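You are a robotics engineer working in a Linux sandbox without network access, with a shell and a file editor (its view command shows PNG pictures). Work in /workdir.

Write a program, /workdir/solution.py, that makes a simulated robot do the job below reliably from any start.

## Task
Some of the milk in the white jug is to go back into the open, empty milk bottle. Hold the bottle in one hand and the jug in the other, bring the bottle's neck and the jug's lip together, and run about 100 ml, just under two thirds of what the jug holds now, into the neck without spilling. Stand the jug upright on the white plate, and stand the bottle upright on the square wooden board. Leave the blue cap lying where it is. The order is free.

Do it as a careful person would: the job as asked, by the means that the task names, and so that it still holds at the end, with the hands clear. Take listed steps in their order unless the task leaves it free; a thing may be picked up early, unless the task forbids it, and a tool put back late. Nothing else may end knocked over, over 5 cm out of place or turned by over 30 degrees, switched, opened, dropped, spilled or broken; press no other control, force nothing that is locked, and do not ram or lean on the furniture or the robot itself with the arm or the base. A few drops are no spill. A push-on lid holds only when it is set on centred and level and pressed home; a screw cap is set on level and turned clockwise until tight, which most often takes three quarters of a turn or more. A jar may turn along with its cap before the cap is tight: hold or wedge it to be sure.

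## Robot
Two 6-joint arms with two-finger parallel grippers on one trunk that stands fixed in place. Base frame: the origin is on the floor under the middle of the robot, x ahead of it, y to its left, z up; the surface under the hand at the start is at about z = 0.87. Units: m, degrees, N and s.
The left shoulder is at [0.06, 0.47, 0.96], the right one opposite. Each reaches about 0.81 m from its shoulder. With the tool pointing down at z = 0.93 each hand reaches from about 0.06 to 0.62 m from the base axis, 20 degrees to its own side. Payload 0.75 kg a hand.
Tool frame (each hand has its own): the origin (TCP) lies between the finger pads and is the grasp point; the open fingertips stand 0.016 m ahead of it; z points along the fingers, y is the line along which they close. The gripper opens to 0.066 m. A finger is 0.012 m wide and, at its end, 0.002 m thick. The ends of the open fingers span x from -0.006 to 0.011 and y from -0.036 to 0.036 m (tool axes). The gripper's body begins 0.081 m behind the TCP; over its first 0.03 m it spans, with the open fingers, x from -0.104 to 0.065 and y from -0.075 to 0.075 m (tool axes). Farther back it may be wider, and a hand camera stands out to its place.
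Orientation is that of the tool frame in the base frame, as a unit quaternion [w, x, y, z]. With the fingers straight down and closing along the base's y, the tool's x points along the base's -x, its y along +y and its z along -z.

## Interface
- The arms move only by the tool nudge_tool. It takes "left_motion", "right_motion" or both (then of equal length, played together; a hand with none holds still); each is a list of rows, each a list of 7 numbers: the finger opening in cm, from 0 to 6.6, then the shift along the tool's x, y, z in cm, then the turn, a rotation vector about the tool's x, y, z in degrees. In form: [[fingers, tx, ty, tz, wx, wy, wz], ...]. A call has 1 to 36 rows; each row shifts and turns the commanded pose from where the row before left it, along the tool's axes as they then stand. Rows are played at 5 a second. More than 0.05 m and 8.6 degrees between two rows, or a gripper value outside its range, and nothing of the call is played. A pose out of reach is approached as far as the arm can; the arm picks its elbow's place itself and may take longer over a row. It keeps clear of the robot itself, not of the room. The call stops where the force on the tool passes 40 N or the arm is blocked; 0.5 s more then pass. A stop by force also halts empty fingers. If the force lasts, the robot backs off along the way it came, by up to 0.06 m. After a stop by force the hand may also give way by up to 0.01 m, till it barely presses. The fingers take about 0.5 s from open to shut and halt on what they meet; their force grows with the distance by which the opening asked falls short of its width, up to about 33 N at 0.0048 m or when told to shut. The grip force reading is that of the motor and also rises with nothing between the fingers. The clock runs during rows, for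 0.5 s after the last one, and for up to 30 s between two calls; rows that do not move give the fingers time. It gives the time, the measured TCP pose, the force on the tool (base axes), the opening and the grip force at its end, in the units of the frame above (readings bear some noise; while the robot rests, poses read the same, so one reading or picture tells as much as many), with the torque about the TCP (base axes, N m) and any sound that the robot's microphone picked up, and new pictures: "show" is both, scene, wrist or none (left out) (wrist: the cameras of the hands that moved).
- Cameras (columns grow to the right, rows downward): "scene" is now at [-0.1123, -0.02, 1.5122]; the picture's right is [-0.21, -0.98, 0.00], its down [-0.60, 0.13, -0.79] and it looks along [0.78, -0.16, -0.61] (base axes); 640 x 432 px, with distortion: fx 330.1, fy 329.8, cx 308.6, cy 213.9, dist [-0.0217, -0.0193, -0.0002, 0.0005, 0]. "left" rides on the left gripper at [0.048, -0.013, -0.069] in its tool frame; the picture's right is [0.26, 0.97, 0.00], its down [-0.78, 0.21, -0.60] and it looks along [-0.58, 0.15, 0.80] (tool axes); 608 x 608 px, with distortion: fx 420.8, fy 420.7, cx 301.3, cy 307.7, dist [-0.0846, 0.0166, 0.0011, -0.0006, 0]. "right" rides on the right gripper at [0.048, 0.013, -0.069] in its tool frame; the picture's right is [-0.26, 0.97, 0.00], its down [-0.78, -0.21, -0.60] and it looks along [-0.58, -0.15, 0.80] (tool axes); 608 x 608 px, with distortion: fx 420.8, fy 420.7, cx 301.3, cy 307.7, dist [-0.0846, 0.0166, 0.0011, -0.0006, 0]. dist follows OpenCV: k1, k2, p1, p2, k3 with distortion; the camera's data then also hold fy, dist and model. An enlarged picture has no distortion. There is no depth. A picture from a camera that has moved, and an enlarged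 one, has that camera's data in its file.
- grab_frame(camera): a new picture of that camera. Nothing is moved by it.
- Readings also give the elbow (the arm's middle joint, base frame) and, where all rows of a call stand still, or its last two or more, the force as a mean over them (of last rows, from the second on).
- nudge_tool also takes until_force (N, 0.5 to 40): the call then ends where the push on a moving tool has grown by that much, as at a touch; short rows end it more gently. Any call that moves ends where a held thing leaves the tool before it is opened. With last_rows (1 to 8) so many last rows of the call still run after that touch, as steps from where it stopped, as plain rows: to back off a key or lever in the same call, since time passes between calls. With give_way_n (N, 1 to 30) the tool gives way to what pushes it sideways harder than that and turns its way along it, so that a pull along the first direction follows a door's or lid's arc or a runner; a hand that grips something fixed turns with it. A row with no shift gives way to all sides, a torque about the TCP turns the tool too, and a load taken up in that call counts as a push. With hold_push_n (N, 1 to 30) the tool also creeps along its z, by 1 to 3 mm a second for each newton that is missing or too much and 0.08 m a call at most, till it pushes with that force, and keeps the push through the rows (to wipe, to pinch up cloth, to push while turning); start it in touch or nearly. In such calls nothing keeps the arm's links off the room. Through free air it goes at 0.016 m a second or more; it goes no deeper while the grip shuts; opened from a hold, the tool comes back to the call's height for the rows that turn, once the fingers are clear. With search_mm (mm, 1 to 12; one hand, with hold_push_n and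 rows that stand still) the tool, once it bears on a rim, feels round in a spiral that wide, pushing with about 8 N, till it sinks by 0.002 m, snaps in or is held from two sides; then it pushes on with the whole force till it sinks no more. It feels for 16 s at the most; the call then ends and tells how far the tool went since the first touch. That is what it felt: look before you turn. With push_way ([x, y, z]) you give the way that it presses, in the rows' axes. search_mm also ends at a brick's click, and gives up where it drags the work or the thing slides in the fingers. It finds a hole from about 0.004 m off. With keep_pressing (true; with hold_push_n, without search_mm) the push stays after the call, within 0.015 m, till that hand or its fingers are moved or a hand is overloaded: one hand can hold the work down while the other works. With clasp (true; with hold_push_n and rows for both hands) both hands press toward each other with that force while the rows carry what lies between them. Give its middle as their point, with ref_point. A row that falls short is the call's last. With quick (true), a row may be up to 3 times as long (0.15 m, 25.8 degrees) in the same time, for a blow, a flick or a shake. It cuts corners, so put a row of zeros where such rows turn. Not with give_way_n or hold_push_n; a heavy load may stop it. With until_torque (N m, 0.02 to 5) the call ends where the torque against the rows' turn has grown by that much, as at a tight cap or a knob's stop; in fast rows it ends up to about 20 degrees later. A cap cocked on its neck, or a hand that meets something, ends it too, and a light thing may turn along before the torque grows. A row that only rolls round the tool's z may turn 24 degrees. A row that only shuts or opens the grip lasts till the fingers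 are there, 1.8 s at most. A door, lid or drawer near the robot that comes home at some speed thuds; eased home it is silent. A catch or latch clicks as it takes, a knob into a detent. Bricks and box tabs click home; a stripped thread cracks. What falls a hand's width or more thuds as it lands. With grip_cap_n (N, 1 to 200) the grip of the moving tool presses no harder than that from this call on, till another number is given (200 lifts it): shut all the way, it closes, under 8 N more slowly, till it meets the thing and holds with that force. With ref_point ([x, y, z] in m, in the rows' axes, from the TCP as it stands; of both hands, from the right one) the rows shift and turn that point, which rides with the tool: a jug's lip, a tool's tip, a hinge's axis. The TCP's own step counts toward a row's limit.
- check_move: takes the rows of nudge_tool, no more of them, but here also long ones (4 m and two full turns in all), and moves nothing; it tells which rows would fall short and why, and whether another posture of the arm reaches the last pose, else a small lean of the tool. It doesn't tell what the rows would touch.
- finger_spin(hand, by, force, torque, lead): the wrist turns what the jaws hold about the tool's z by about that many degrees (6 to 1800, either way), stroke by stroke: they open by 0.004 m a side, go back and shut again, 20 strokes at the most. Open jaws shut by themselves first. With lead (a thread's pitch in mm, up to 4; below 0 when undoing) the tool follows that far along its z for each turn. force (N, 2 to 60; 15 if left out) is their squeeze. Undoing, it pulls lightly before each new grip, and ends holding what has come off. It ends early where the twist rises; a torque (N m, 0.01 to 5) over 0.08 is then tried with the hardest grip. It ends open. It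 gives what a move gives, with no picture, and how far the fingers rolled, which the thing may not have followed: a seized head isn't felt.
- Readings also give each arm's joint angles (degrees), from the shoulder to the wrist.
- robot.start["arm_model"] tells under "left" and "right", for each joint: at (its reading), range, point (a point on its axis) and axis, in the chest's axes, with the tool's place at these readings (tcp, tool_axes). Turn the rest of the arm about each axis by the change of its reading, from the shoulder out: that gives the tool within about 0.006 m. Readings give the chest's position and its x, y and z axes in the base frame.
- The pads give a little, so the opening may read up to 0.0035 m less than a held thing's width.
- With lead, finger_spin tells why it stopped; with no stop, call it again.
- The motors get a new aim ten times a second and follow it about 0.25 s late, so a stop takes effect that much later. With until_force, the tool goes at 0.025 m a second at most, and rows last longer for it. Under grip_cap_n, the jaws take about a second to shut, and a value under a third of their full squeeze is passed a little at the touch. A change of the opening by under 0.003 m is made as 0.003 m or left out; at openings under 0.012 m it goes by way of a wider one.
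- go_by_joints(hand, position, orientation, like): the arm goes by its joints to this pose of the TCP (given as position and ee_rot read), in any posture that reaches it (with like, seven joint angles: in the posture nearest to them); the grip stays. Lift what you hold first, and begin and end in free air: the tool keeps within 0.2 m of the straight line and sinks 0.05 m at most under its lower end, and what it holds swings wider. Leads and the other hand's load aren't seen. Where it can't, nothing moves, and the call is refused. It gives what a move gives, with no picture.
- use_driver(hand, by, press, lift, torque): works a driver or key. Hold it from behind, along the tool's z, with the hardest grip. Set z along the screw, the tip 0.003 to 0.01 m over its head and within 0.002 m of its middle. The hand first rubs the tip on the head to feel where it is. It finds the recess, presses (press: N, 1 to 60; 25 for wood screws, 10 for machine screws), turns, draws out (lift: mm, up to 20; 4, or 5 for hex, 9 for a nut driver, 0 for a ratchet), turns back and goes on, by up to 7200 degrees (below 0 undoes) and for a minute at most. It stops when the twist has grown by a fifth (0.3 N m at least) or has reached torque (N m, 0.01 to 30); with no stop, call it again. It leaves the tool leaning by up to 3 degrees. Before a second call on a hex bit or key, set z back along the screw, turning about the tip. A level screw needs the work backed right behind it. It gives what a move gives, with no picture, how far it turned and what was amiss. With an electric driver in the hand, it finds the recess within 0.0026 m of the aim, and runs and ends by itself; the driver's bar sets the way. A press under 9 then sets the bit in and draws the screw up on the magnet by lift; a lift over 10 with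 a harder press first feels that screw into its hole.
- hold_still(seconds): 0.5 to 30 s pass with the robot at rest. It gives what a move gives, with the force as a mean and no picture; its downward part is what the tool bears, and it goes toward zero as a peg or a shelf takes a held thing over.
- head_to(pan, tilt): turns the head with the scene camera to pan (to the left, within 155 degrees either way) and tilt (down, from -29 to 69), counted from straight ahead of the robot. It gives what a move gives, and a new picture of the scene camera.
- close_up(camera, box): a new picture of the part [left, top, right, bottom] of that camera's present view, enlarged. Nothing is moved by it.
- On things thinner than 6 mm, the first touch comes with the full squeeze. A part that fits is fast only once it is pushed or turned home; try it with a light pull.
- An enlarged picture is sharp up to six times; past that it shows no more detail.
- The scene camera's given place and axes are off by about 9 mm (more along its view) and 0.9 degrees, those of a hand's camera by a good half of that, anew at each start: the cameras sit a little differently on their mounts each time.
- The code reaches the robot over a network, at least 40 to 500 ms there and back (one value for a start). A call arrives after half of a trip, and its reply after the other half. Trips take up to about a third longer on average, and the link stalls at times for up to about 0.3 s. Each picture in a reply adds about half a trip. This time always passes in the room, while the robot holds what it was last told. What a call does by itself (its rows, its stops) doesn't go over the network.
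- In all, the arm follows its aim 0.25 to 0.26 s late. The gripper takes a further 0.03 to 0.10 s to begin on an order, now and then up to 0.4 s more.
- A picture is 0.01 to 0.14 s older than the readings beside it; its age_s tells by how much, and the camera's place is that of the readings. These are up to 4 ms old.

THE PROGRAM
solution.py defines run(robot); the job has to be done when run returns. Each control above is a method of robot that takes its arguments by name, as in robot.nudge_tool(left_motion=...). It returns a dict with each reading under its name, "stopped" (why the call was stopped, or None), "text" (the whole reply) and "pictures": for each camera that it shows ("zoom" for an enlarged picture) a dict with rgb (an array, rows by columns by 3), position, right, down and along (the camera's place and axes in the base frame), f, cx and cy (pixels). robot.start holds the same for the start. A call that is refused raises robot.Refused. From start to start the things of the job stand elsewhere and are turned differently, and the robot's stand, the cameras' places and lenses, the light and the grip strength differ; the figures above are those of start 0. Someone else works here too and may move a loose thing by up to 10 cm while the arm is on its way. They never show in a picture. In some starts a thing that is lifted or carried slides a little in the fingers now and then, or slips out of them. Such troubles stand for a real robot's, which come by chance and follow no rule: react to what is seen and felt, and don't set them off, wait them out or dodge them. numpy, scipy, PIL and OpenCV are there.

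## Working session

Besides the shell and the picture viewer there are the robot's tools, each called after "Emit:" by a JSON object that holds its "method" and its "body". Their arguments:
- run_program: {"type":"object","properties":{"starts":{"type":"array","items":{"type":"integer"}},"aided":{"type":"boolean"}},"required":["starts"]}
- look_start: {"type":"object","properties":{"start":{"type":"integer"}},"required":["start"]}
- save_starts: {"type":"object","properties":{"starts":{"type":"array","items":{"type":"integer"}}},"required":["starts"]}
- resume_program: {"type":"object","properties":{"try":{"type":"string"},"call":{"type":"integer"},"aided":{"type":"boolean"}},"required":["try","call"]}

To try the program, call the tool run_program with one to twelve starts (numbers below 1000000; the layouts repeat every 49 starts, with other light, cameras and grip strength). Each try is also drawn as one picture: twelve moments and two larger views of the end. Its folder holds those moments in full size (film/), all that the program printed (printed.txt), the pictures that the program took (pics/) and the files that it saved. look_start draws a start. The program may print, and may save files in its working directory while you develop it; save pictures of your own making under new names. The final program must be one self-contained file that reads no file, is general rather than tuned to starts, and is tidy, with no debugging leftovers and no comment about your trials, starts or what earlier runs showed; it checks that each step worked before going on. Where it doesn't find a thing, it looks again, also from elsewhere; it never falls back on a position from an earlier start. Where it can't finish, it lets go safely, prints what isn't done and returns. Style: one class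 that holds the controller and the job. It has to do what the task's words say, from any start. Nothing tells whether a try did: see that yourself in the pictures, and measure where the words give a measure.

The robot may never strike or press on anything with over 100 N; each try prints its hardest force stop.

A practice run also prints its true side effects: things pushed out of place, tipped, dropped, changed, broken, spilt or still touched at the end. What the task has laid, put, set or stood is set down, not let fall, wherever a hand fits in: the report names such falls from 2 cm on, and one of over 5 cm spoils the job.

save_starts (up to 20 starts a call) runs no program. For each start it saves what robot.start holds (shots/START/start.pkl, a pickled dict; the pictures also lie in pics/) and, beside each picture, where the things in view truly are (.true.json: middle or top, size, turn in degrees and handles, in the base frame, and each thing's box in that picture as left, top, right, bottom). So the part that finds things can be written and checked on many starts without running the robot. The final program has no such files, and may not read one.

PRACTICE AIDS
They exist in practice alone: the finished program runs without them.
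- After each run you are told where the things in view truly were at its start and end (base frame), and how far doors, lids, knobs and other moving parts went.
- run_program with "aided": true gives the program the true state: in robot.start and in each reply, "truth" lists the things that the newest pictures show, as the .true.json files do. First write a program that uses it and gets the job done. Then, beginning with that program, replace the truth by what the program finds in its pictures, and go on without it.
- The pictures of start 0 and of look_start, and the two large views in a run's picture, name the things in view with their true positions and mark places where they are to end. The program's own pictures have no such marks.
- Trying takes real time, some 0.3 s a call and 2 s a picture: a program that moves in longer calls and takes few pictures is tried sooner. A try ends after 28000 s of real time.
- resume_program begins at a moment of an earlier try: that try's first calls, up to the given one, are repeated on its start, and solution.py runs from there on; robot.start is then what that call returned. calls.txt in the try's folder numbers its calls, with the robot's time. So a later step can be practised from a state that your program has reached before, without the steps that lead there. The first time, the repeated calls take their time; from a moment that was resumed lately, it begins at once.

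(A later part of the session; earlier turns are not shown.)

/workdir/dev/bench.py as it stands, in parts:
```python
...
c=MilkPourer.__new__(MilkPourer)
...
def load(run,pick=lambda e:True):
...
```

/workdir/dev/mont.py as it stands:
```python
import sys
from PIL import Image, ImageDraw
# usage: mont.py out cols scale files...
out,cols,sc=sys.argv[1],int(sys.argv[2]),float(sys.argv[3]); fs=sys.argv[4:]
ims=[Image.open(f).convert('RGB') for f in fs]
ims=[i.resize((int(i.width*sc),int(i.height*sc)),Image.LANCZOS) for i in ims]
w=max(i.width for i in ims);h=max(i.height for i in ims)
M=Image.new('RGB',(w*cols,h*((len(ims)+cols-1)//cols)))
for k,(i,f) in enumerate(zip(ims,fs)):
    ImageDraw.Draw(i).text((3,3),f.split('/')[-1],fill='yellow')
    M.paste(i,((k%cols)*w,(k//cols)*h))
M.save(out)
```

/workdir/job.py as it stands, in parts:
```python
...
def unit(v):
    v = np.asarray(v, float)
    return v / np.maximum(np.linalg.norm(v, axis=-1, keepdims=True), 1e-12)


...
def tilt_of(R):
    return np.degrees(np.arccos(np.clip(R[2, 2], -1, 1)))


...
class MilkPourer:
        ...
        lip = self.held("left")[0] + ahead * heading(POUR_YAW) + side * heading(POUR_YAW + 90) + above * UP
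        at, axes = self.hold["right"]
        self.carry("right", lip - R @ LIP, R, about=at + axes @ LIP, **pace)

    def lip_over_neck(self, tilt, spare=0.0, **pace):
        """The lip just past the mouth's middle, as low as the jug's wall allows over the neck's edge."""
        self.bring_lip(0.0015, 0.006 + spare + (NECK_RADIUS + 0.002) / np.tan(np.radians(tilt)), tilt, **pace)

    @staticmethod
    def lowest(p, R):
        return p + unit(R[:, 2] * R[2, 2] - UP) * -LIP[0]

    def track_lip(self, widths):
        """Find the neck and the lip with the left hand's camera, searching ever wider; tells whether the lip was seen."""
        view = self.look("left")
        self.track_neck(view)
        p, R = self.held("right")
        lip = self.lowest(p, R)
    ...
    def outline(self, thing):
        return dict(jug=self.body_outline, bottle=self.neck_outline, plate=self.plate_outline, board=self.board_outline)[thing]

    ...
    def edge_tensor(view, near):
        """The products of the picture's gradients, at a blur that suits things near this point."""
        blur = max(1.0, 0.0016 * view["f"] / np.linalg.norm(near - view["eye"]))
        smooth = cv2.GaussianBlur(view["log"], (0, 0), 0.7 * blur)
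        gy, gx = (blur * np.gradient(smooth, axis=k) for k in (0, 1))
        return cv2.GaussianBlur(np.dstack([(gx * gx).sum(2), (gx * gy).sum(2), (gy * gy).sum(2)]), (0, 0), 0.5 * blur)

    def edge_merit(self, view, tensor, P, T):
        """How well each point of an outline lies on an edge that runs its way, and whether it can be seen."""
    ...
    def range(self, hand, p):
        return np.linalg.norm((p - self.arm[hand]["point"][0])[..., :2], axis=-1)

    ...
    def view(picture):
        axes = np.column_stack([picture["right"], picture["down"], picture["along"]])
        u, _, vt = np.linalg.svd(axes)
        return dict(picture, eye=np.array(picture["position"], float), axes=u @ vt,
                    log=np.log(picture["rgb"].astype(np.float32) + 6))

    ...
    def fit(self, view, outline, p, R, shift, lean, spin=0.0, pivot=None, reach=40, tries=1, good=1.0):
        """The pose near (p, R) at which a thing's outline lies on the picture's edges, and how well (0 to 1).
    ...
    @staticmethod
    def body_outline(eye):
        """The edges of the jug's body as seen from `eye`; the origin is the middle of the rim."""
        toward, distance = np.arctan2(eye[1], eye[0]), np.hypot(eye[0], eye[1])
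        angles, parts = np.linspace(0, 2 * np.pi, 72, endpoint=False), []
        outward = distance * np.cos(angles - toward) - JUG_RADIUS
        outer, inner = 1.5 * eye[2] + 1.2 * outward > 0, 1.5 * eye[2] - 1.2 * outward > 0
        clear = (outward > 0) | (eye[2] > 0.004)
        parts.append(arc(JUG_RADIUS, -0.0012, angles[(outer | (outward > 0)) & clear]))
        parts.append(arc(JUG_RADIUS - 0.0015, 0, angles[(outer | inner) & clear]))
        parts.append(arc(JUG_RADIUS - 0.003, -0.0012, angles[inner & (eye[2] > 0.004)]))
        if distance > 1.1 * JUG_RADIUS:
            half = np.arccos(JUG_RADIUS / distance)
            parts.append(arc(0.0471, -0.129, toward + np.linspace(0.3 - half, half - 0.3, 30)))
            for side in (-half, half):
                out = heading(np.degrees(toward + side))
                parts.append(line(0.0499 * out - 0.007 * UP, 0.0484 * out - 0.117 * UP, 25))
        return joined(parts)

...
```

```bash
cd /workdir/runs; for s in 9 5; do echo == $s; sed -n '/take_bottle/,$p' 025_start$s/trace.txt | cut -c1-170 | head -12; done; for s in 47 21; do echo == $s; grep -v "colour" 025_start$s/trace.txt | grep -B7 -m1 "EXC" | cut -c1-170; done
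```

```text
== 9
 37  42.9 take_bottle
 37  42.9 find bottle
 39  42.9   fit19 find neck 0.71 [ 0.5056 -0.1467  1.1102] d [-2.8  0.  -0.2] tilt 0.1 yaw 167 T [0.517, -0.153, 0.991] -164.0 0
 39  42.9   colour bottle [0.9924]
 40  51.7     mv l 36 [0.5017, 0.0574, 1.1863] [  49   15   68  -29   38 -118] w 0.0659 F [-11.3, 13.6, -8.4]
 41  53.9     mv l 8 [0.4332, -0.0735, 1.197] [  60   23   62  -35   23 -145] w 0.0659 F [-8.0, 17.7, -6.2]
 42  53.9   fit20 sight neck 0.22 [ 0.5151 -0.1767  1.1367] d [  9.5 -30.1  26.5] tilt 3.9 yaw -1 T [0.517, -0.153, 0.991] -164.0 0
 42  53.9   EXC take_bottle the left hand's camera does not see what it expects
 42  53.9   EXC pour the left hand's camera does not see what it expects
 42  53.9 jug_aside
 43  56.2     mv r 6 [0.4591, -0.3731, 1.0059] [ -11    2  122   77   62 -117] w 0.0102 F [-0.3, 1.1, -12.2]
 44  57.4     mv r 3 [0.4929, -0.3608, 1.0053] [  -9   11  109   72   68 -114] w 0.0102 F [-14.0, 2.6, -3.7]
== 5
 38  58.3 take_bottle
 38  58.3 find bottle
 40  58.3   fit19 find neck 0.68 [0.4111 0.0063 1.11  ] d [-3.   0.1 -0.2] tilt 0.2 yaw -180 T [0.424, 0.018, 0.991] -18.0 0
 40  58.3   colour bottle [0.9993]
 41  68.7     mv l 36 [0.3218, 0.0603, 1.2081] [  72   -7   98  -67   42 -109] w 0.0659 F [-0.4, 3.4, 2.2]
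 42  68.7   fit20 sight neck 0.25 [ 0.3852 -0.0081  1.1007] d [-25.9 -14.4  -9.2] tilt 4.3 yaw -2 T [0.424, 0.018, 0.991] -18.0 0
 42  68.7   EXC take_bottle the left hand's camera does not see what it expects
 42  68.7   EXC pour the left hand's camera does not see what it expects
 42  68.7 jug_aside
 43  71.7     mv r 6 [0.5206, -0.2456, 1.0054] [   9   13  107   83   48 -111] w 0.0077 F [-0.9, 1.6, -12.1]
 44  74.2     mv r 8 [0.4939, -0.3551, 1.0156] [  -9   10  110   75   68 -117] w 0.0077 F [3.8, 0.9, -10.2]
 44  74.2 put_back left
== 47
 27  40.8 find jug
 29  40.8   fit12 find body 0.61 [ 0.365  -0.1249  1.0002] d [-2.  -0.9  0.2] tilt 0.0 yaw 165 T [0.379, -0.138, 0.935] -12.0 0
 29  40.8   fit13 sight_jug body 0.61 [ 0.365  -0.1249  1.0002] d [-0.  0.  0.] tilt 0.0 yaw -15 T [0.379, -0.138, 0.935] -12.0 0
 29  40.8   fit14 sight_jug jug 0.61 [ 0.365  -0.1249  1.0002] d [-0.  0.  0.] tilt 0.0 yaw -15 T [0.379, -0.138, 0.935] -12.0 0
 30  46.3     mv r 19 [0.368, -0.2413, 1.0819] [  11  -14  124   74   59 -100] w 0.066 F [2.6, -2.3, 5.6]
 31  47.5     mv r 2 [0.3667, -0.2406, 1.0491] [  11  -12  130   80   57 -110] w 0.066 F [2.1, -2.4, 6.4]
 32  47.5   fit15 sight_jug body 0.23 [ 0.3704 -0.137   0.9889] d [  5.3 -12.1 -11.2] tilt 6.8 yaw -17 T [0.379, -0.138, 0.935] -12.0 0
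 32  47.5   EXC take_jug the jug is not where it is expected
== 21
 24  35.3 find jug
 26  35.3   fit12 find body 0.54 [ 0.387  -0.1295  0.9999] d [-2.   1.5 -0.1] tilt 0.0 yaw 165 T [0.42, -0.139, 0.935] -24.0 0
 26  35.3   fit13 sight_jug body 0.54 [ 0.387  -0.1295  0.9999] d [-0.  0.  0.] tilt 0.0 yaw -15 T [0.42, -0.139, 0.935] -24.0 0
 26  35.3   fit14 sight_jug jug 0.54 [ 0.387  -0.1295  0.9999] d [-0.  0.  0.] tilt 0.0 yaw -14 T [0.42, -0.139, 0.935] -24.0 0
 27  41.0     mv r 19 [0.392, -0.2457, 1.0783] [   9   -9  120   74   61 -101] w 0.066 F [0.7, -1.3, 5.5]
 28  41.9     mv r 1 [0.3892, -0.2444, 1.0465] [   9   -7  125   79   60 -110] w 0.066 F [0.9, -0.2, 5.0]
 29  41.9   fit15 sight_jug body 0.32 [ 0.3701 -0.1286  1.0283] d [-16.9   0.8  28.4] tilt 4.7 yaw -12 T [0.42, -0.139, 0.935] -24.0 0
 29  41.9   EXC take_jug the jug is not where it is expected
```

```bash
cd /workdir/runs; python ../dev/mont.py ../dev/v.png 2 0.9 025_start9/f020* 025_start5/f020* 025_start47/f015* 025_start21/f015*
```

```text
(no output)
```

View /workdir/dev/v.png

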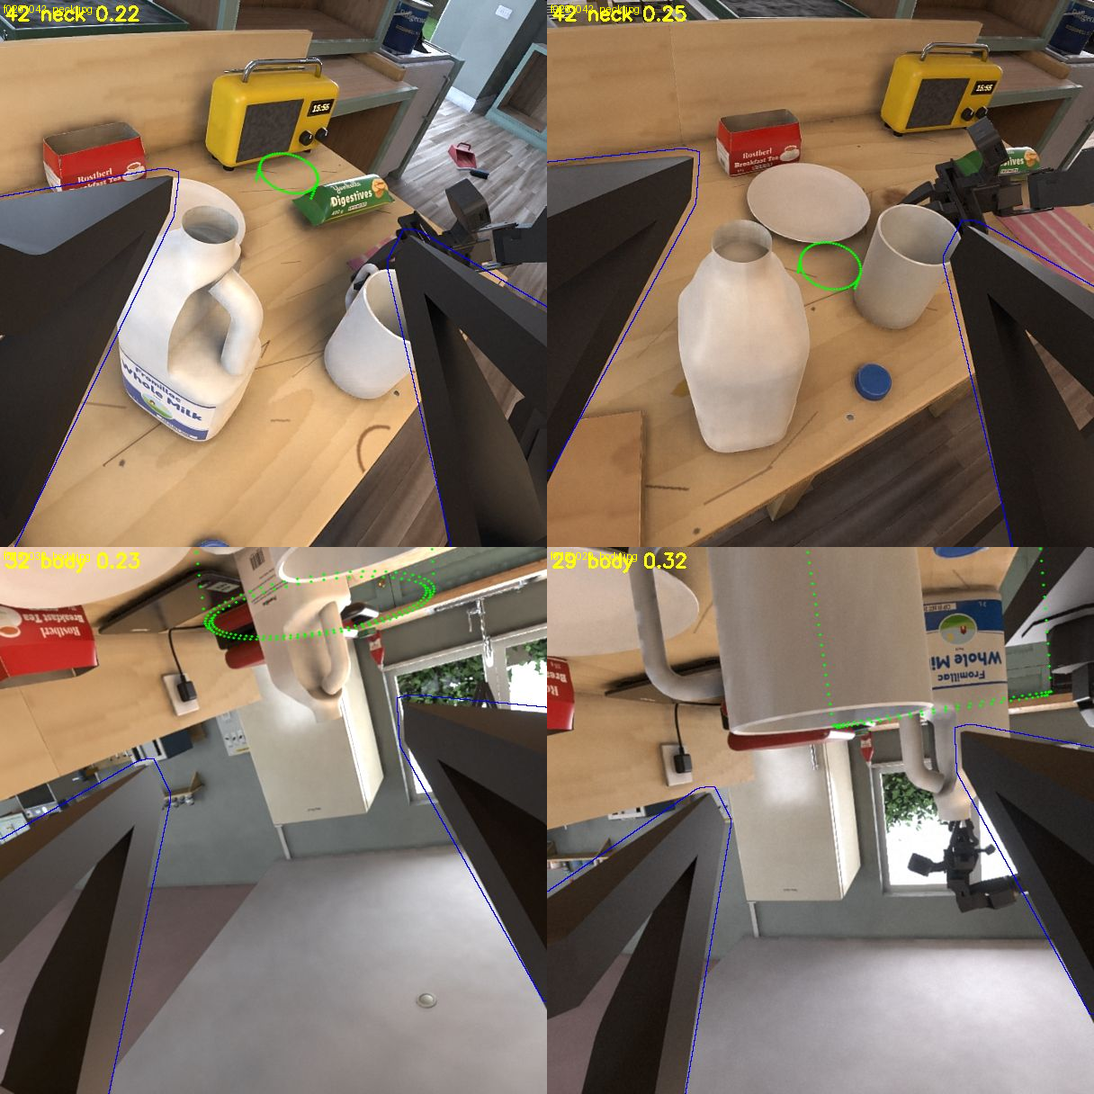

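```bash
cd /workdir; python - <<'E'
s=open('job.py').read()
def rep(a,b,cnt=1):
    global s
    assert s.count(a)>=1,a
    s=s.replace(a,b,cnt)
def between(a,b,new):
    global s
    i=s.index(a); j=s.index(b,i); s=s[:i]+new+s[j:]
rep("    def body_outline(eye):","    def body_outline(eye):")
rep("""    @staticmethod
    def body_outline(eye):""",'''    def seek(self, view, outline, p, R, span, lean, spin=0.0, good=0.55):
        """Like fit, but from the likeliest places within `span` metres of p as well."""
        ray = unit(p - view["eye"])
        right = unit(np.cross(view["axes"][:, 1], ray))
        steps = np.linspace(-span, span, 2 * int(span / 0.0025) + 1)
        shifts = np.stack(np.meshgrid(steps, steps, np.linspace(-0.6, 0.6, 5) * span), -1).reshape(-1, 3)
        places = p + shifts @ [right, np.cross(ray, right), ray]
        P, T = (part[::2] @ R.T for part in outline(R.T @ (view["eye"] - p)))
        merit = self.edge_merit(view, self.edge_tensor(view, p), places[:, None] + P, T)[0].mean(1)
        merit *= 1 - 0.1 * (shifts ** 2).sum(1) / span ** 2
        best = p, R, 0.0
        for _ in range(6):
            start = places[merit.argmax()]
            merit[np.linalg.norm(np.cross(places - start, ray), axis=1) < 0.007] = 0
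            found = self.fit(view, outline, start, R, 0.002 + span / 12, lean, spin, start + R @ P.mean(0), 20 + 700 * span, 2, good)
            best = max(best, found, key=lambda entry: entry[2])
            if best[2] > good:
                break
        return best

    @staticmethod
    def body_outline(eye):''')
rep("start + R @ P.mean(0)","start + P.mean(0)")
open('job.py','w').write(s)
E
cat > dev/t2.py <<'E'
from bench import *
ims=[]
for st in (9,5,47,21,0,17):
  seen=set()
  for e in load('025_start%d'%st,lambda e:e['who'] in('sight','sight_jug') and e['k']<26):
    if e['cam']=='zoom': continue
    if e['name']=='jug' and e['who']=='sight_jug': continue
    t=time.time(); p,R,sc=c.seek(e['v'],e['o'],e['p'],e['R'],0.05,4,e['a'][2])
    print(st,e['k'],e['name'],'was %.2f now %.2f'%(e['out'][2],sc),np.round(1000*(p-e['p'])),'tilt %.1f'%tilt_of(R),'vs old',np.round(1000*(p-e['out'][0])),'%.1fs'%(time.time()-t))
E
cd dev; python t2.py
```

```text
9 9 body was 0.53 now 0.53 [ 10. -15.  -1.] tilt 5.3 vs old [ 0. -0. -0.] 1.3s
9 11 body was 0.60 now 0.60 [-2.  4. -1.] tilt 5.2 vs old [ 0. -0. -0.] 0.3s
9 15 body was 0.63 now 0.63 [-12.   7. -18.] tilt 4.1 vs old [ 0.  0. -0.] 0.2s
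9 17 jug was 0.43 now 0.43 [1. 1. 7.] tilt 3.1 vs old [ 0.  0. -0.] 0.8s
9 18 jug was 0.47 now 0.46 [13. 36. 11.] tilt 1.2 vs old [ 9. 33.  8.] 0.8s
9 20 neck was 0.22 now 0.65 [ 28.   8. -15.] tilt 1.9 vs old [ 19.  38. -41.] 0.1s
9 22 neck was 0.25 now 0.63 [ 27.   8. -14.] tilt 2.0 vs old [ 23.  22. -47.] 0.1s
5 9 body was 0.51 now 0.52 [11. 13.  4.] tilt 2.2 vs old [-0. -0.  0.] 1.1s
5 11 body was 0.48 now 0.49 [-1.  2. -2.] tilt 2.3 vs old [ 0.  0. -0.] 1.1s
5 15 body was 0.58 now 0.58 [  5.  12. -12.] tilt 2.3 vs old [ 0.  0. -0.] 0.2s
5 17 jug was 0.42 now 0.42 [-4.  2.  3.] tilt 2.0 vs old [ 0.  0. -0.] 0.8s
5 18 jug was 0.40 now 0.42 [ 2. -4.  1.] tilt 0.5 vs old [-1. -2. -1.] 0.7s
5 20 neck was 0.25 now 0.59 [ 12.  25. -15.] tilt 4.8 vs old [38. 40. -6.] 0.1s
5 22 neck was 0.21 now 0.60 [ 12.  25. -17.] tilt 5.0 vs old [ 45.  25. -20.] 0.1s
47 9 body was 0.54 now 0.55 [  1. -10.  -6.] tilt 7.8 vs old [ 0.  0. -0.] 1.1s
47 11 body was 0.54 now 0.55 [-4.  3. -1.] tilt 7.6 vs old [0. 0. 0.] 1.1s
47 15 body was 0.23 now 0.55 [-56.  41. -10.] tilt 10.8 vs old [-61.  53.   1.] 0.7s
47 19 body was 0.23 now 0.61 [-60.  13.  -4.] tilt 11.2 vs old [-52.  42.  -2.] 0.7s
47 23 body was 0.22 now 0.45 [-43.  12.  -3.] tilt 10.6 vs old [-43.  33.   5.] 0.9s
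21 9 body was 0.50 now 0.50 [11. -2.  4.] tilt 4.7 vs old [-0. -0.  0.] 1.2s
21 11 body was 0.55 now 0.55 [4. 2. 5.] tilt 4.7 vs old [-0.  0. -0.] 1.3s
21 15 body was 0.32 now 0.45 [34. -5. 20.] tilt 8.7 vs old [51. -6. -9.] 0.7s
21 19 body was 0.30 now 0.45 [34. -5. 19.] tilt 8.6 vs old [52. -3. -8.] 0.7s
21 23 body was 0.31 now 0.45 [34. -6. 20.] tilt 8.4 vs old [52. -9. -8.] 0.8s
0 9 body was 0.53 now 0.54 [-0.  1.  4.] tilt 3.1 vs old [-0.  0. -0.] 1.2s
0 11 body was 0.59 now 0.59 [ 1. -1.  1.] tilt 3.1 vs old [-0. -0.  0.] 0.3s
0 15 body was 0.62 now 0.61 [ 10. -20.   8.] tilt 3.7 vs old [ 0.  0. -0.] 0.5s
0 17 jug was 0.47 now 0.48 [ 2.  4. -3.] tilt 3.7 vs old [0. 1. 0.] 0.8s
0 18 jug was 0.51 now 0.48 [ 1. -5. -0.] tilt 5.0 vs old [-1. -6. -1.] 0.8s
0 20 neck was 0.60 now 0.60 [  6.   2. -14.] tilt 2.0 vs old [ 1. -0. -1.] 0.1s
0 21 neck was 0.71 now 0.72 [6. 6. 6.] tilt 2.7 vs old [-0.  0.  0.] 0.1s
0 22 neck was 0.71 now 0.71 [-1. -2.  2.] tilt 2.6 vs old [-0.  0.  0.] 0.1s
0 23 neck was 0.77 now 0.77 [ 1. -1.  1.] tilt 2.5 vs old [ 0. -0. -0.] 0.2s
17 9 body was 0.51 now 0.52 [ 3. 17.  3.] tilt 1.3 vs old [ 0.  0. -0.] 1.3s
17 11 body was 0.45 now 0.45 [-1.  1. -1.] tilt 1.3 vs old [0. 0. 0.] 1.2s
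17 15 body was 0.53 now 0.54 [4. 8. 1.] tilt 2.4 vs old [-0. -0.  0.] 1.0s
17 17 jug was 0.49 now 0.49 [2. 7. 1.] tilt 4.7 vs old [3. 6. 1.] 0.8s
17 18 jug was 0.44 now 0.45 [ 2. -0.  0.] tilt 3.0 vs old [-0. -1. -0.] 0.8s
17 20 neck was 0.58 now 0.58 [-1. 10.  0.] tilt 1.4 vs old [-0.  0.  1.] 0.1s
17 21 neck was 0.73 now 0.73 [-3. -0.  1.] tilt 1.5 vs old [-0.  0.  0.] 0.1s
17 22 neck was 0.61 now 0.61 [ 0. -0. -0.] tilt 1.4 vs old [ 0. -0. -0.] 0.1s
17 23 neck was 0.64 now 0.32 [ 53. -18.  -9.] tilt 0.8 vs old [ 53. -18. -10.] 0.4s
```

```bash
cd /workdir/runs; python ../dev/mont.py ../dev/v.png 3 0.6 025_start9/f017* 025_start5/f017* 025_start17/f017* 025_start9/f018* 025_start5/f018* 025_start17/f018*; for s in 9 5 17; do grep -A8 "fit15 " 025_start$s/trace.txt | cut -c1-150; done
```

```text
 31  36.4   fit15 sight_jug body 0.63 [ 0.3879 -0.3351  0.9817] d [-12.    6.9 -18.3] tilt 4.1 yaw -32 T [0.422, -0.357, 0.935] -34.0 0
 31  36.4   fit16 sight_jug jug 0.63 [ 0.3879 -0.3351  0.9817] d [-0. -0.  0.] tilt 4.1 yaw -30 T [0.422, -0.357, 0.935] -34.0 0
 32  38.1     mv r 4 [0.4177, -0.4193, 0.9582] [ -21    3  132   76   66 -128] w 0.0659 F [-11.3, 1.7, 1.4]
 33  38.1   fit17 sight jug 0.43 [ 0.3892 -0.3341  0.9888] d [1.3 1.1 7.1] tilt 2.9 yaw -29 T [0.422, -0.357, 0.935] -34.0 0
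 34  39.9     mv r 3 [0.4439, -0.4014, 0.9538] [ -17    8  127   79   65 -129] w 0.0301 F [-12.0, 2.1, 1.7]
 35  41.3     mv r 4 [0.4607, -0.3725, 0.9407] [ -11   10  126   84   60 -131] w 0.0299 F [-7.2, -0.4, 3.4]
 36  42.9     mv r 5 [0.4606, -0.3717, 0.9408] [ -11   10  126   84   60 -131] w 0.0102 F [7.1, 1.2, -0.7]
 37  42.9   fit18 sight jug 0.47 [ 0.3927 -0.3309  0.9915] d [3.5 3.1 2.7] tilt 2.1 yaw -27 T [0.423, -0.352, 0.935] -31.0 0
 37  42.9 take_bottle
 30  47.4   fit15 sight_jug body 0.58 [ 0.4524 -0.2118  0.9883] d [  5.5  11.8 -12.2] tilt 2.3 yaw -22 T [0.475, -0.22, 0.935] -28.0 0
 30  47.4   fit16 sight_jug jug 0.59 [ 0.4525 -0.2116  0.9883] d [ 0.   0.2 -0. ] tilt 2.3 yaw -28 T [0.475, -0.22, 0.935] -28.0 0
 31  49.9     mv r 4 [0.4854, -0.2939, 0.9657] [   3   10  121   90   51 -126] w 0.0659 F [-13.3, -2.1, 1.4]
 32  49.9   fit17 sight jug 0.42 [ 0.4484 -0.2095  0.9917] d [-4.   2.2  3.4] tilt 1.9 yaw -27 T [0.475, -0.22, 0.935] -28.0 0
 33  52.5     mv r 3 [0.507, -0.2763, 0.9569] [   5   15  116   91   50 -124] w 0.03 F [-13.5, -3.1, 1.2]
 34  53.6     mv r 1 [0.5067, -0.274, 0.9667] [   5   14  115   91   51 -125] w 0.03 F [10.6, 0.8, -5.2]
 35  54.7     mv r 1 [0.5052, -0.2739, 0.9592] [   5   15  116   91   51 -124] w 0.03 F [3.4, -0.4, 4.9]
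 36  56.4     mv r 4 [0.5219, -0.2459, 0.9457] [   9   20  111   94   48 -125] w 0.03 F [-13.7, -4.0, 2.5]
 37  58.3     mv r 5 [0.5226, -0.2457, 0.9459] [   9   20  111   94   48 -126] w 0.0094 F [4.3, 0.6, -0.3]
 31  41.0   fit15 sight_jug body 0.53 [ 0.438  -0.2349  1.0013] d [4.6 7.9 1.2] tilt 2.4 yaw -25 T [0.452, -0.235, 0.935] -15.0 0
 31  41.0   fit16 sight_jug jug 0.54 [ 0.4382 -0.2345  1.0012] d [ 0.2  0.4 -0.1] tilt 2.4 yaw -19 T [0.452, -0.235, 0.935] -15.0 0
 32  43.0     mv r 4 [0.4834, -0.3082, 0.9701] [  -2   15  114   82   64 -122] w 0.0659 F [-12.6, -0.8, 1.6]
 33  43.0   fit17 sight jug 0.49 [ 0.4378 -0.2338  1.0017] d [-0.4  0.7  0.5] tilt 2.3 yaw -17 T [0.452, -0.235, 0.935] -15.0 0
 34  44.9     mv r 3 [0.5045, -0.2887, 0.9633] [   1   19  109   81   63 -119] w 0.0299 F [-14.2, 0.0, 2.7]
 35  46.4     mv r 4 [0.5129, -0.2559, 0.9505] [   5   22  106   84   59 -120] w 0.0299 F [-13.7, -3.1, 3.2]
 36  48.0     mv r 5 [0.5133, -0.255, 0.951] [   5   22  106   84   59 -120] w 0.0094 F [-0.6, 1.0, 0.9]
 37  48.0   fit18 sight jug 0.44 [ 0.4402 -0.2331  1.0021] d [2.4 0.7 0.4] tilt 2.8 yaw -17 T [0.455, -0.236, 0.935] -15.0 0
 37  48.0 take_bottle
```

View /workdir/dev/v.png

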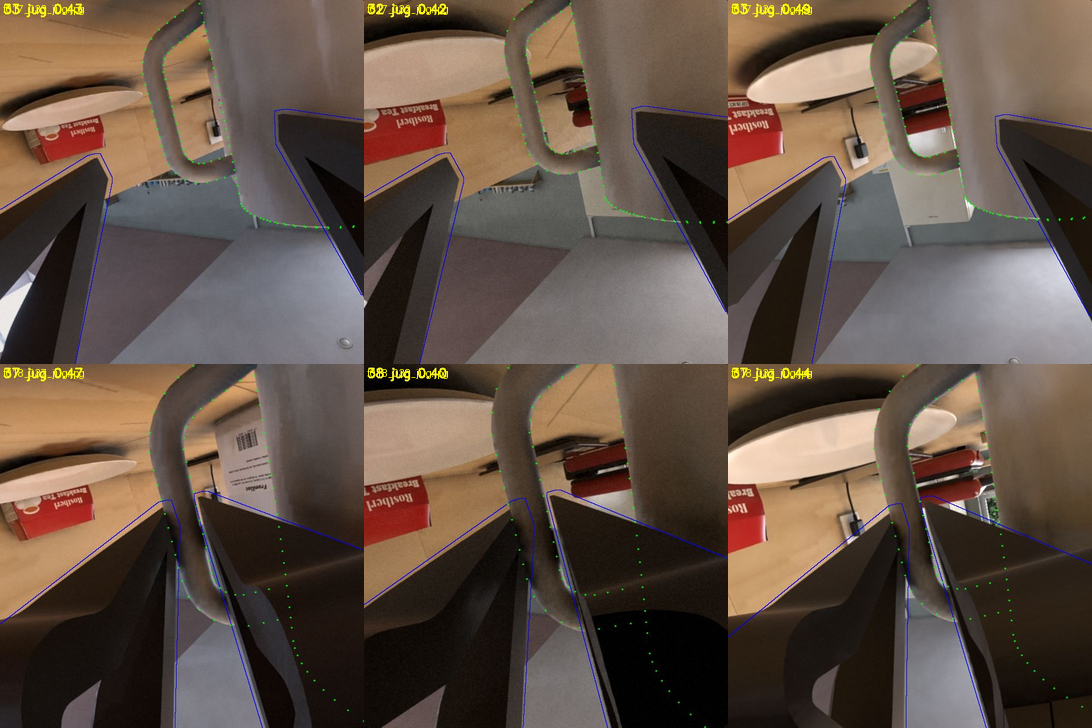

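```bash
cd /workdir/runs; for s in 17 0; do echo == $s; sed -n '/stand_bottle/,$p' 025_start$s/trace.txt | sed 's/ F \[.*//' | cut -c1-150; done
```

```text
== 17
 85 112.6 stand_bottle
 86 113.5     mv l 1 [0.3844, -0.0961, 1.1382] [  68   24   70  -67   30 -110] w 0.0356
 87 117.4     mv l 16 [0.4103, 0.2093, 1.1413] [ 51 -16 120 -84  34 -89] w 0.0356
 87 117.4 find board
 89 117.4   fit36 find board 0.52 [0.423  0.1994 0.8861] d [-0.2  0.   0.2] tilt 0.1 yaw 7 T [0.419, 0.211, 0.879] 98.0 0
 89 117.4   colour board [0.6923]
 90 117.4   fit37 track_neck neck 0.76 [0.4163 0.2076 1.1499] d [-0.1  0.1  0.1] tilt 0.5 yaw 15 T [0.423, 0.21, 1.03] -80.0 1
 91 120.2     mv l 6 [0.4137, 0.2122, 1.1196] [ 50 -15 123 -91  33 -81] w 0.0356
 92 121.0     mv l 1 [0.4137, 0.2121, 1.1195] [ 51 -15 123 -91  33 -80] w 0.0356
 93 121.9     mv l 1 [0.4142, 0.2115, 1.1191] [ 50 -15 123 -92  33 -80] w 0.0356
 94 122.8     mv l 1 [0.4143, 0.2116, 1.1191] [ 50 -15 123 -92  33 -80] w 0.0356
 94 122.8 withdraw left
 95 124.2     mv l 4 [0.415, 0.2103, 1.1141] [ 50 -14 123 -91  33 -80] w 0.0657
 96 125.9     mv l 5 [0.3641, 0.2254, 1.1221] [ 58 -23 129 -83  40 -87] w 0.0657
 97 127.2     mv l 3 [0.3551, 0.2275, 1.1869] [  60  -27  120  -70   44 -104] w 0.0657
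 98 135.1     mv l 36 [0.3166, 0.4655, 1.1499] [  6 -20  93  -6 103  -9] w 0.0657
 99 136.1     mv l 2 [0.3029, 0.4679, 1.1583] [  0 -19  90   0 109   0] w 0.0657
 99 136.1 find bottle
101 136.1   fit38 find neck 0.81 [0.4279 0.1999 1.1273] d [-4.3 -2.4  1.4] tilt 0.1 yaw -159 T [0.427, 0.212, 1.009] -80.0 0
101 136.1   colour bottle [0.95]
101 136.1 find board
103 136.1   fit39 find board 0.49 [0.423  0.1994 0.8861] d [-0.1 -3.  -0. ] tilt 0.1 yaw 7 T [0.419, 0.211, 0.879] 98.0 0
103 136.1   colour board [0.5882]
103 136.1 stand_jug
104 136.1   fit40 watch_jug body 0.69 [ 0.423  -0.3397  1.0638] d [-0.3 -0.5  0.3] tilt 1.5 yaw -19 T [0.445, -0.333, 0.999] -18.0 1
105 140.8     mv r 13 [0.682, -0.1691, 0.989] [ 13  52  44  66  56 -76] w 0.0077
106 140.8   fit41 watch_jug body 0.66 [ 0.608  -0.151   1.0351] d [ 1.8 -1.4 -3.4] tilt 1.6 yaw -23 T [0.625, -0.146, 0.969] -23.0 2
106 140.8 find plate
108 140.8   fit42 find plate 0.83 [ 0.6021 -0.1478  0.8937] d [-6.7  0.4  2.9] tilt 0.3 yaw 168 T [0.608, -0.135, 0.88] 90.0 0
108 140.8   colour plate [0.7447]
109 142.6     mv r 1 [0.6812, -0.1669, 0.9733] [ 13  52  47  69  55 -80] w 0.0079
110 143.4     mv r 1 [0.6799, -0.1653, 0.9811] [ 14  51  48  70  54 -80] w 0.0079
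111 143.4   fit43 watch_jug body 0.67 [ 0.6056 -0.1478  1.0265] d [ 0.4 -0.1 -0. ] tilt 0.2 yaw -24 T [0.623, -0.141, 0.961] -23.0 0
112 145.2     mv r 4 [0.6807, -0.166, 0.96] [ 13  52  50  72  53 -83] w 0.0077
113 146.2     mv r 2 [0.6799, -0.1657, 0.9639] [ 13  52  49  71  54 -83] w 0.0077
113 146.2 withdraw right
114 147.7     mv r 4 [0.6804, -0.1658, 0.9683] [ 13  52  49  71  54 -82] w 0.0317
115 149.4     mv r 5 [0.6604, -0.2116, 0.9948] [  9  43  61  73  57 -88] w 0.0319
116 154.6     mv r 23 [0.2934, -0.4673, 1.1665] [  0 -22  91   1 109   0] w 0.0659
116 154.6 find jug
118 154.6   fit44 find body 0.60 [ 0.5962 -0.1693  1.0067] d [ 2.5 -0.1 -4. ] tilt 0.0 yaw 167 T [0.606, -0.172, 0.941] -62.0 0
118 154.6   colour jug [1.]
118 154.6   fit45 sight_jug body 0.60 [ 0.5963 -0.1694  1.0067] d [ 0.1 -0.  -0.1] tilt 0.0 yaw -13 T [0.606, -0.172, 0.941] -62.0 0
118 154.6   fit46 sight_jug jug 0.60 [ 0.5963 -0.1694  1.0067] d [ 0.  0. -0.] tilt 0.0 yaw -63 T [0.606, -0.172, 0.941] -62.0 0
118 154.6 find plate
120 154.6   fit47 find plate 0.83 [ 0.6012 -0.1478  0.8947] d [-0.8 -3.   1. ] tilt 0.2 yaw 169 T [0.608, -0.135, 0.88] 90.0 0
120 154.6   colour plate [0.6587]
== 0
 87 101.5 stand_bottle
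 88 102.2     mv l 1 [0.3848, -0.0967, 1.1376] [  68   25   68  -60   32 -112] w 0.0348
 89 106.6     mv l 19 [0.4729, 0.262, 1.145] [ 40 -12 115 -80  32 -89] w 0.0346
 89 106.6 find board
 91 106.6   fit37 find board 0.58 [0.4742 0.2576 0.8843] d [-6.2 12.7 -3.6] tilt 0.2 yaw 21 T [0.473, 0.248, 0.879] -70.0 0
 91 106.6   colour board [0.5002]
 92 106.6   fit38 track_neck neck 0.12 [0.4797 0.2611 1.152 ] d [-0.1 -0.2  0.1] tilt 1.1 yaw 21 T [0.479, 0.246, 1.033] 157.0 1
 92 106.6   fit39 track_neck neck 0.59 [0.4797 0.2612 1.1445] d [-0.  -0.2 -4.4] tilt 1.1 yaw 21 T [0.479, 0.246, 1.033] 157.0 1
 93 108.6     mv l 5 [0.4763, 0.263, 1.1221] [ 39 -10 117 -85  31 -83] w 0.0346
 93 108.6 withdraw left
 94 110.0     mv l 4 [0.4765, 0.2633, 1.1213] [ 39 -10 117 -84  31 -84] w 0.0655
 95 111.5     mv l 5 [0.423, 0.2728, 1.1397] [ 45 -20 122 -78  38 -88] w 0.0655
 96 112.5     mv l 2 [0.4124, 0.2702, 1.1878] [  47  -22  115  -67   42 -103] w 0.0655
 97 120.0     mv l 34 [0.3042, 0.4674, 1.1585] [  0 -18  90   1 109  -1] w 0.0655
 97 120.0 find bottle
 99 120.0   fit40 find neck 0.23 [0.4469 0.2819 1.1233] d [-0.5  1.  -4.6] tilt 0.1 yaw -154 T [0.479, 0.246, 1.009] 157.0 0
100 120.0   fit41 find neck 0.46 [0.4971 0.2635 1.1133] d [-6.9 -0.5  3.3] tilt 0.8 yaw -157 T [0.479, 0.246, 1.009] 157.0 0
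101 120.0   fit42 find neck 0.13 [0.4647 0.2565 1.1087] d [ 0.7 -3.5 -1.3] tilt 0.0 yaw -156 T [0.479, 0.246, 1.009] 157.0 0
102 120.0   fit43 find neck 0.10 [0.4215 0.236  1.1071] d [-2.5  0.  -2.9] tilt 0.0 yaw -157 T [0.479, 0.246, 1.009] 157.0 0
104 122.2   fit44 find neck 0.70 [0.4733 0.2534 1.1282] d [-1.1 -0.5  0.3] tilt 0.2 yaw -159 T [0.479, 0.246, 1.009] 157.0 0
104 122.2   colour bottle [0.9316]
105 123.6 find board
107 123.6   fit45 find board 0.58 [0.4743 0.2577 0.8844] d [0.1 0.1 0.2] tilt 0.4 yaw 21 T [0.473, 0.248, 0.879] -70.0 0
107 123.6   colour board [0.5882]
107 123.6 stand_jug
108 123.6   fit46 watch_jug body 0.67 [ 0.417  -0.333   1.0734] d [10.8  2.7  4.5] tilt 3.8 yaw -18 T [0.432, -0.351, 1.008] -17.0 4
109 126.6     mv r 10 [0.6467, -0.2697, 0.9983] [   3   36   78   90   57 -105] w 0.007
110 126.6   fit47 watch_jug body 0.59 [ 0.5719 -0.212   1.0398] d [-5.2  7.1 -3.5] tilt 0.9 yaw -29 T [0.587, -0.231, 0.975] -28.0 1
110 126.6 find plate
112 126.6   fit48 find plate 0.81 [ 0.5752 -0.2216  0.8947] d [ 0.1  0.1 -0.2] tilt 0.2 yaw 162 T [0.58, -0.233, 0.88] 93.0 0
112 126.6   colour plate [0.6897]
113 128.2     mv r 2 [0.6497, -0.2791, 0.9883] [   2   37   78   91   58 -106] w 0.007
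114 128.2   fit49 watch_jug body 0.61 [ 0.5749 -0.2218  1.0311] d [-0.7 -0.4  0. ] tilt 0.1 yaw -29 T [0.59, -0.24, 0.965] -28.0 0
115 129.8     mv r 4 [0.648, -0.2786, 0.9668] [   2   39   79   92   58 -108] w 0.007
116 130.5     mv r 1 [0.651, -0.2802, 0.9681] [   2   39   79   92   57 -109] w 0.007
117 131.3     mv r 1 [0.6516, -0.2793, 0.9724] [   2   39   79   92   58 -109] w 0.007
118 132.1     mv r 1 [0.6497, -0.2788, 0.9684] [   2   39   79   92   58 -108] w 0.007
118 132.1 withdraw right
119 133.4     mv r 4 [0.6497, -0.2787, 0.9684] [   2   39   79   92   58 -108] w 0.0319
120 135.0     mv r 5 [0.6256, -0.3267, 0.9879] [  -4   34   86   91   63 -109] w 0.0319
121 136.9     mv r 7 [0.6191, -0.3327, 1.186] [ -4  23  64  76  68 -74] w 0.0319
122 140.7     mv r 15 [0.2968, -0.4687, 1.1641] [  0 -20  90   1 109   0] w 0.0659
122 140.7 find jug
124 140.7   fit50 find body 0.57 [ 0.574  -0.221   1.0064] d [11.  -2.4 -8.5] tilt 0.0 yaw 162 T [0.589, -0.239, 0.941] -28.0 0
124 140.7   colour jug [0.9709]
124 140.7   fit51 sight_jug body 0.57 [ 0.5742 -0.2211  1.0062] d [ 0.2 -0.1 -0.1] tilt 0.0 yaw -18 T [0.589, -0.239, 0.941] -28.0 0
124 140.7   fit52 sight_jug jug 0.58 [ 0.5742 -0.2211  1.0062] d [ 0. -0. -0.] tilt 0.0 yaw -18 T [0.589, -0.239, 0.941] -28.0 0
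124 140.7 find plate
126 140.7   fit53 find plate 0.81 [ 0.5753 -0.2217  0.8946] d [-2.9 -0.1 -0. ] tilt 0.2 yaw 162 T [0.58, -0.233, 0.88] 93.0 0
126 140.7   colour plate [0.6897]
```

```bash
cd /workdir/runs; python ../dev/mont.py ../dev/v.png 2 0.75 025_start0/f040* 025_start0/f041* 025_start0/f037* 025_start0/f048*; grep -E "neck|lip" 025_start0/trace.txt | cut -c1-140 | sed -n 7,30p
```

```text
 55  63.1   fit25 track_neck neck 0.77 [0.4926 0.0116 1.1085] d [-0.5 -0.1 -1.1] tilt 0.1 yaw -0 T [0.485, -0.002, 0.994] 132.0 0
 59  67.5   fit26 track_neck neck 0.66 [ 0.3907 -0.1007  1.1398] d [ 0.  -0.1 -0.1] tilt 0.2 yaw -12 T [0.382, -0.112, 1.026] 121.0 0
 71  82.5   fit30 track_neck neck 0.73 [ 0.3905 -0.101   1.1436] d [ 0. -0. -0.] tilt 0.4 yaw -12 T [0.381, -0.113, 1.03] 121.0 0
 71  82.5   fit31 track_lip body 0.60 [ 0.407  -0.1027  1.2109] d [-4.8  1.8  1.4] tilt 61.2 yaw -8 T [0.463, -0.129, 1.199] -5.0 61
 71  82.5   lip True [ 6.7 -2.2 24.8] tilt 61.3
 73  83.6   fit32 track_neck neck 0.76 [ 0.3905 -0.101   1.1437] d [-0.  0.  0.] tilt 0.4 yaw -12 T [0.381, -0.113, 1.03] 121.0 0
 73  83.6   fit33 track_lip body 0.54 [ 0.4071 -0.1045  1.2067] d [-2.  -0.7  0.9] tilt 64.7 yaw -8 T [0.465, -0.132, 1.198] -4.0 64
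 73  83.6   lip True [ 3.7  0.  19.1] tilt 64.3
 92 106.6   fit38 track_neck neck 0.12 [0.4797 0.2611 1.152 ] d [-0.1 -0.2  0.1] tilt 1.1 yaw 21 T [0.479, 0.246, 1.033] 157.0 1
 92 106.6   fit39 track_neck neck 0.59 [0.4797 0.2612 1.1445] d [-0.  -0.2 -4.4] tilt 1.1 yaw 21 T [0.479, 0.246, 1.033] 157.0 1
 99 120.0   fit40 find neck 0.23 [0.4469 0.2819 1.1233] d [-0.5  1.  -4.6] tilt 0.1 yaw -154 T [0.479, 0.246, 1.009] 157.0 0
100 120.0   fit41 find neck 0.46 [0.4971 0.2635 1.1133] d [-6.9 -0.5  3.3] tilt 0.8 yaw -157 T [0.479, 0.246, 1.009] 157.0 0
101 120.0   fit42 find neck 0.13 [0.4647 0.2565 1.1087] d [ 0.7 -3.5 -1.3] tilt 0.0 yaw -156 T [0.479, 0.246, 1.009] 157.0 0
102 120.0   fit43 find neck 0.10 [0.4215 0.236  1.1071] d [-2.5  0.  -2.9] tilt 0.0 yaw -157 T [0.479, 0.246, 1.009] 157.0 0
104 122.2   fit44 find neck 0.70 [0.4733 0.2534 1.1282] d [-1.1 -0.5  0.3] tilt 0.2 yaw -159 T [0.479, 0.246, 1.009] 157.0 0
```

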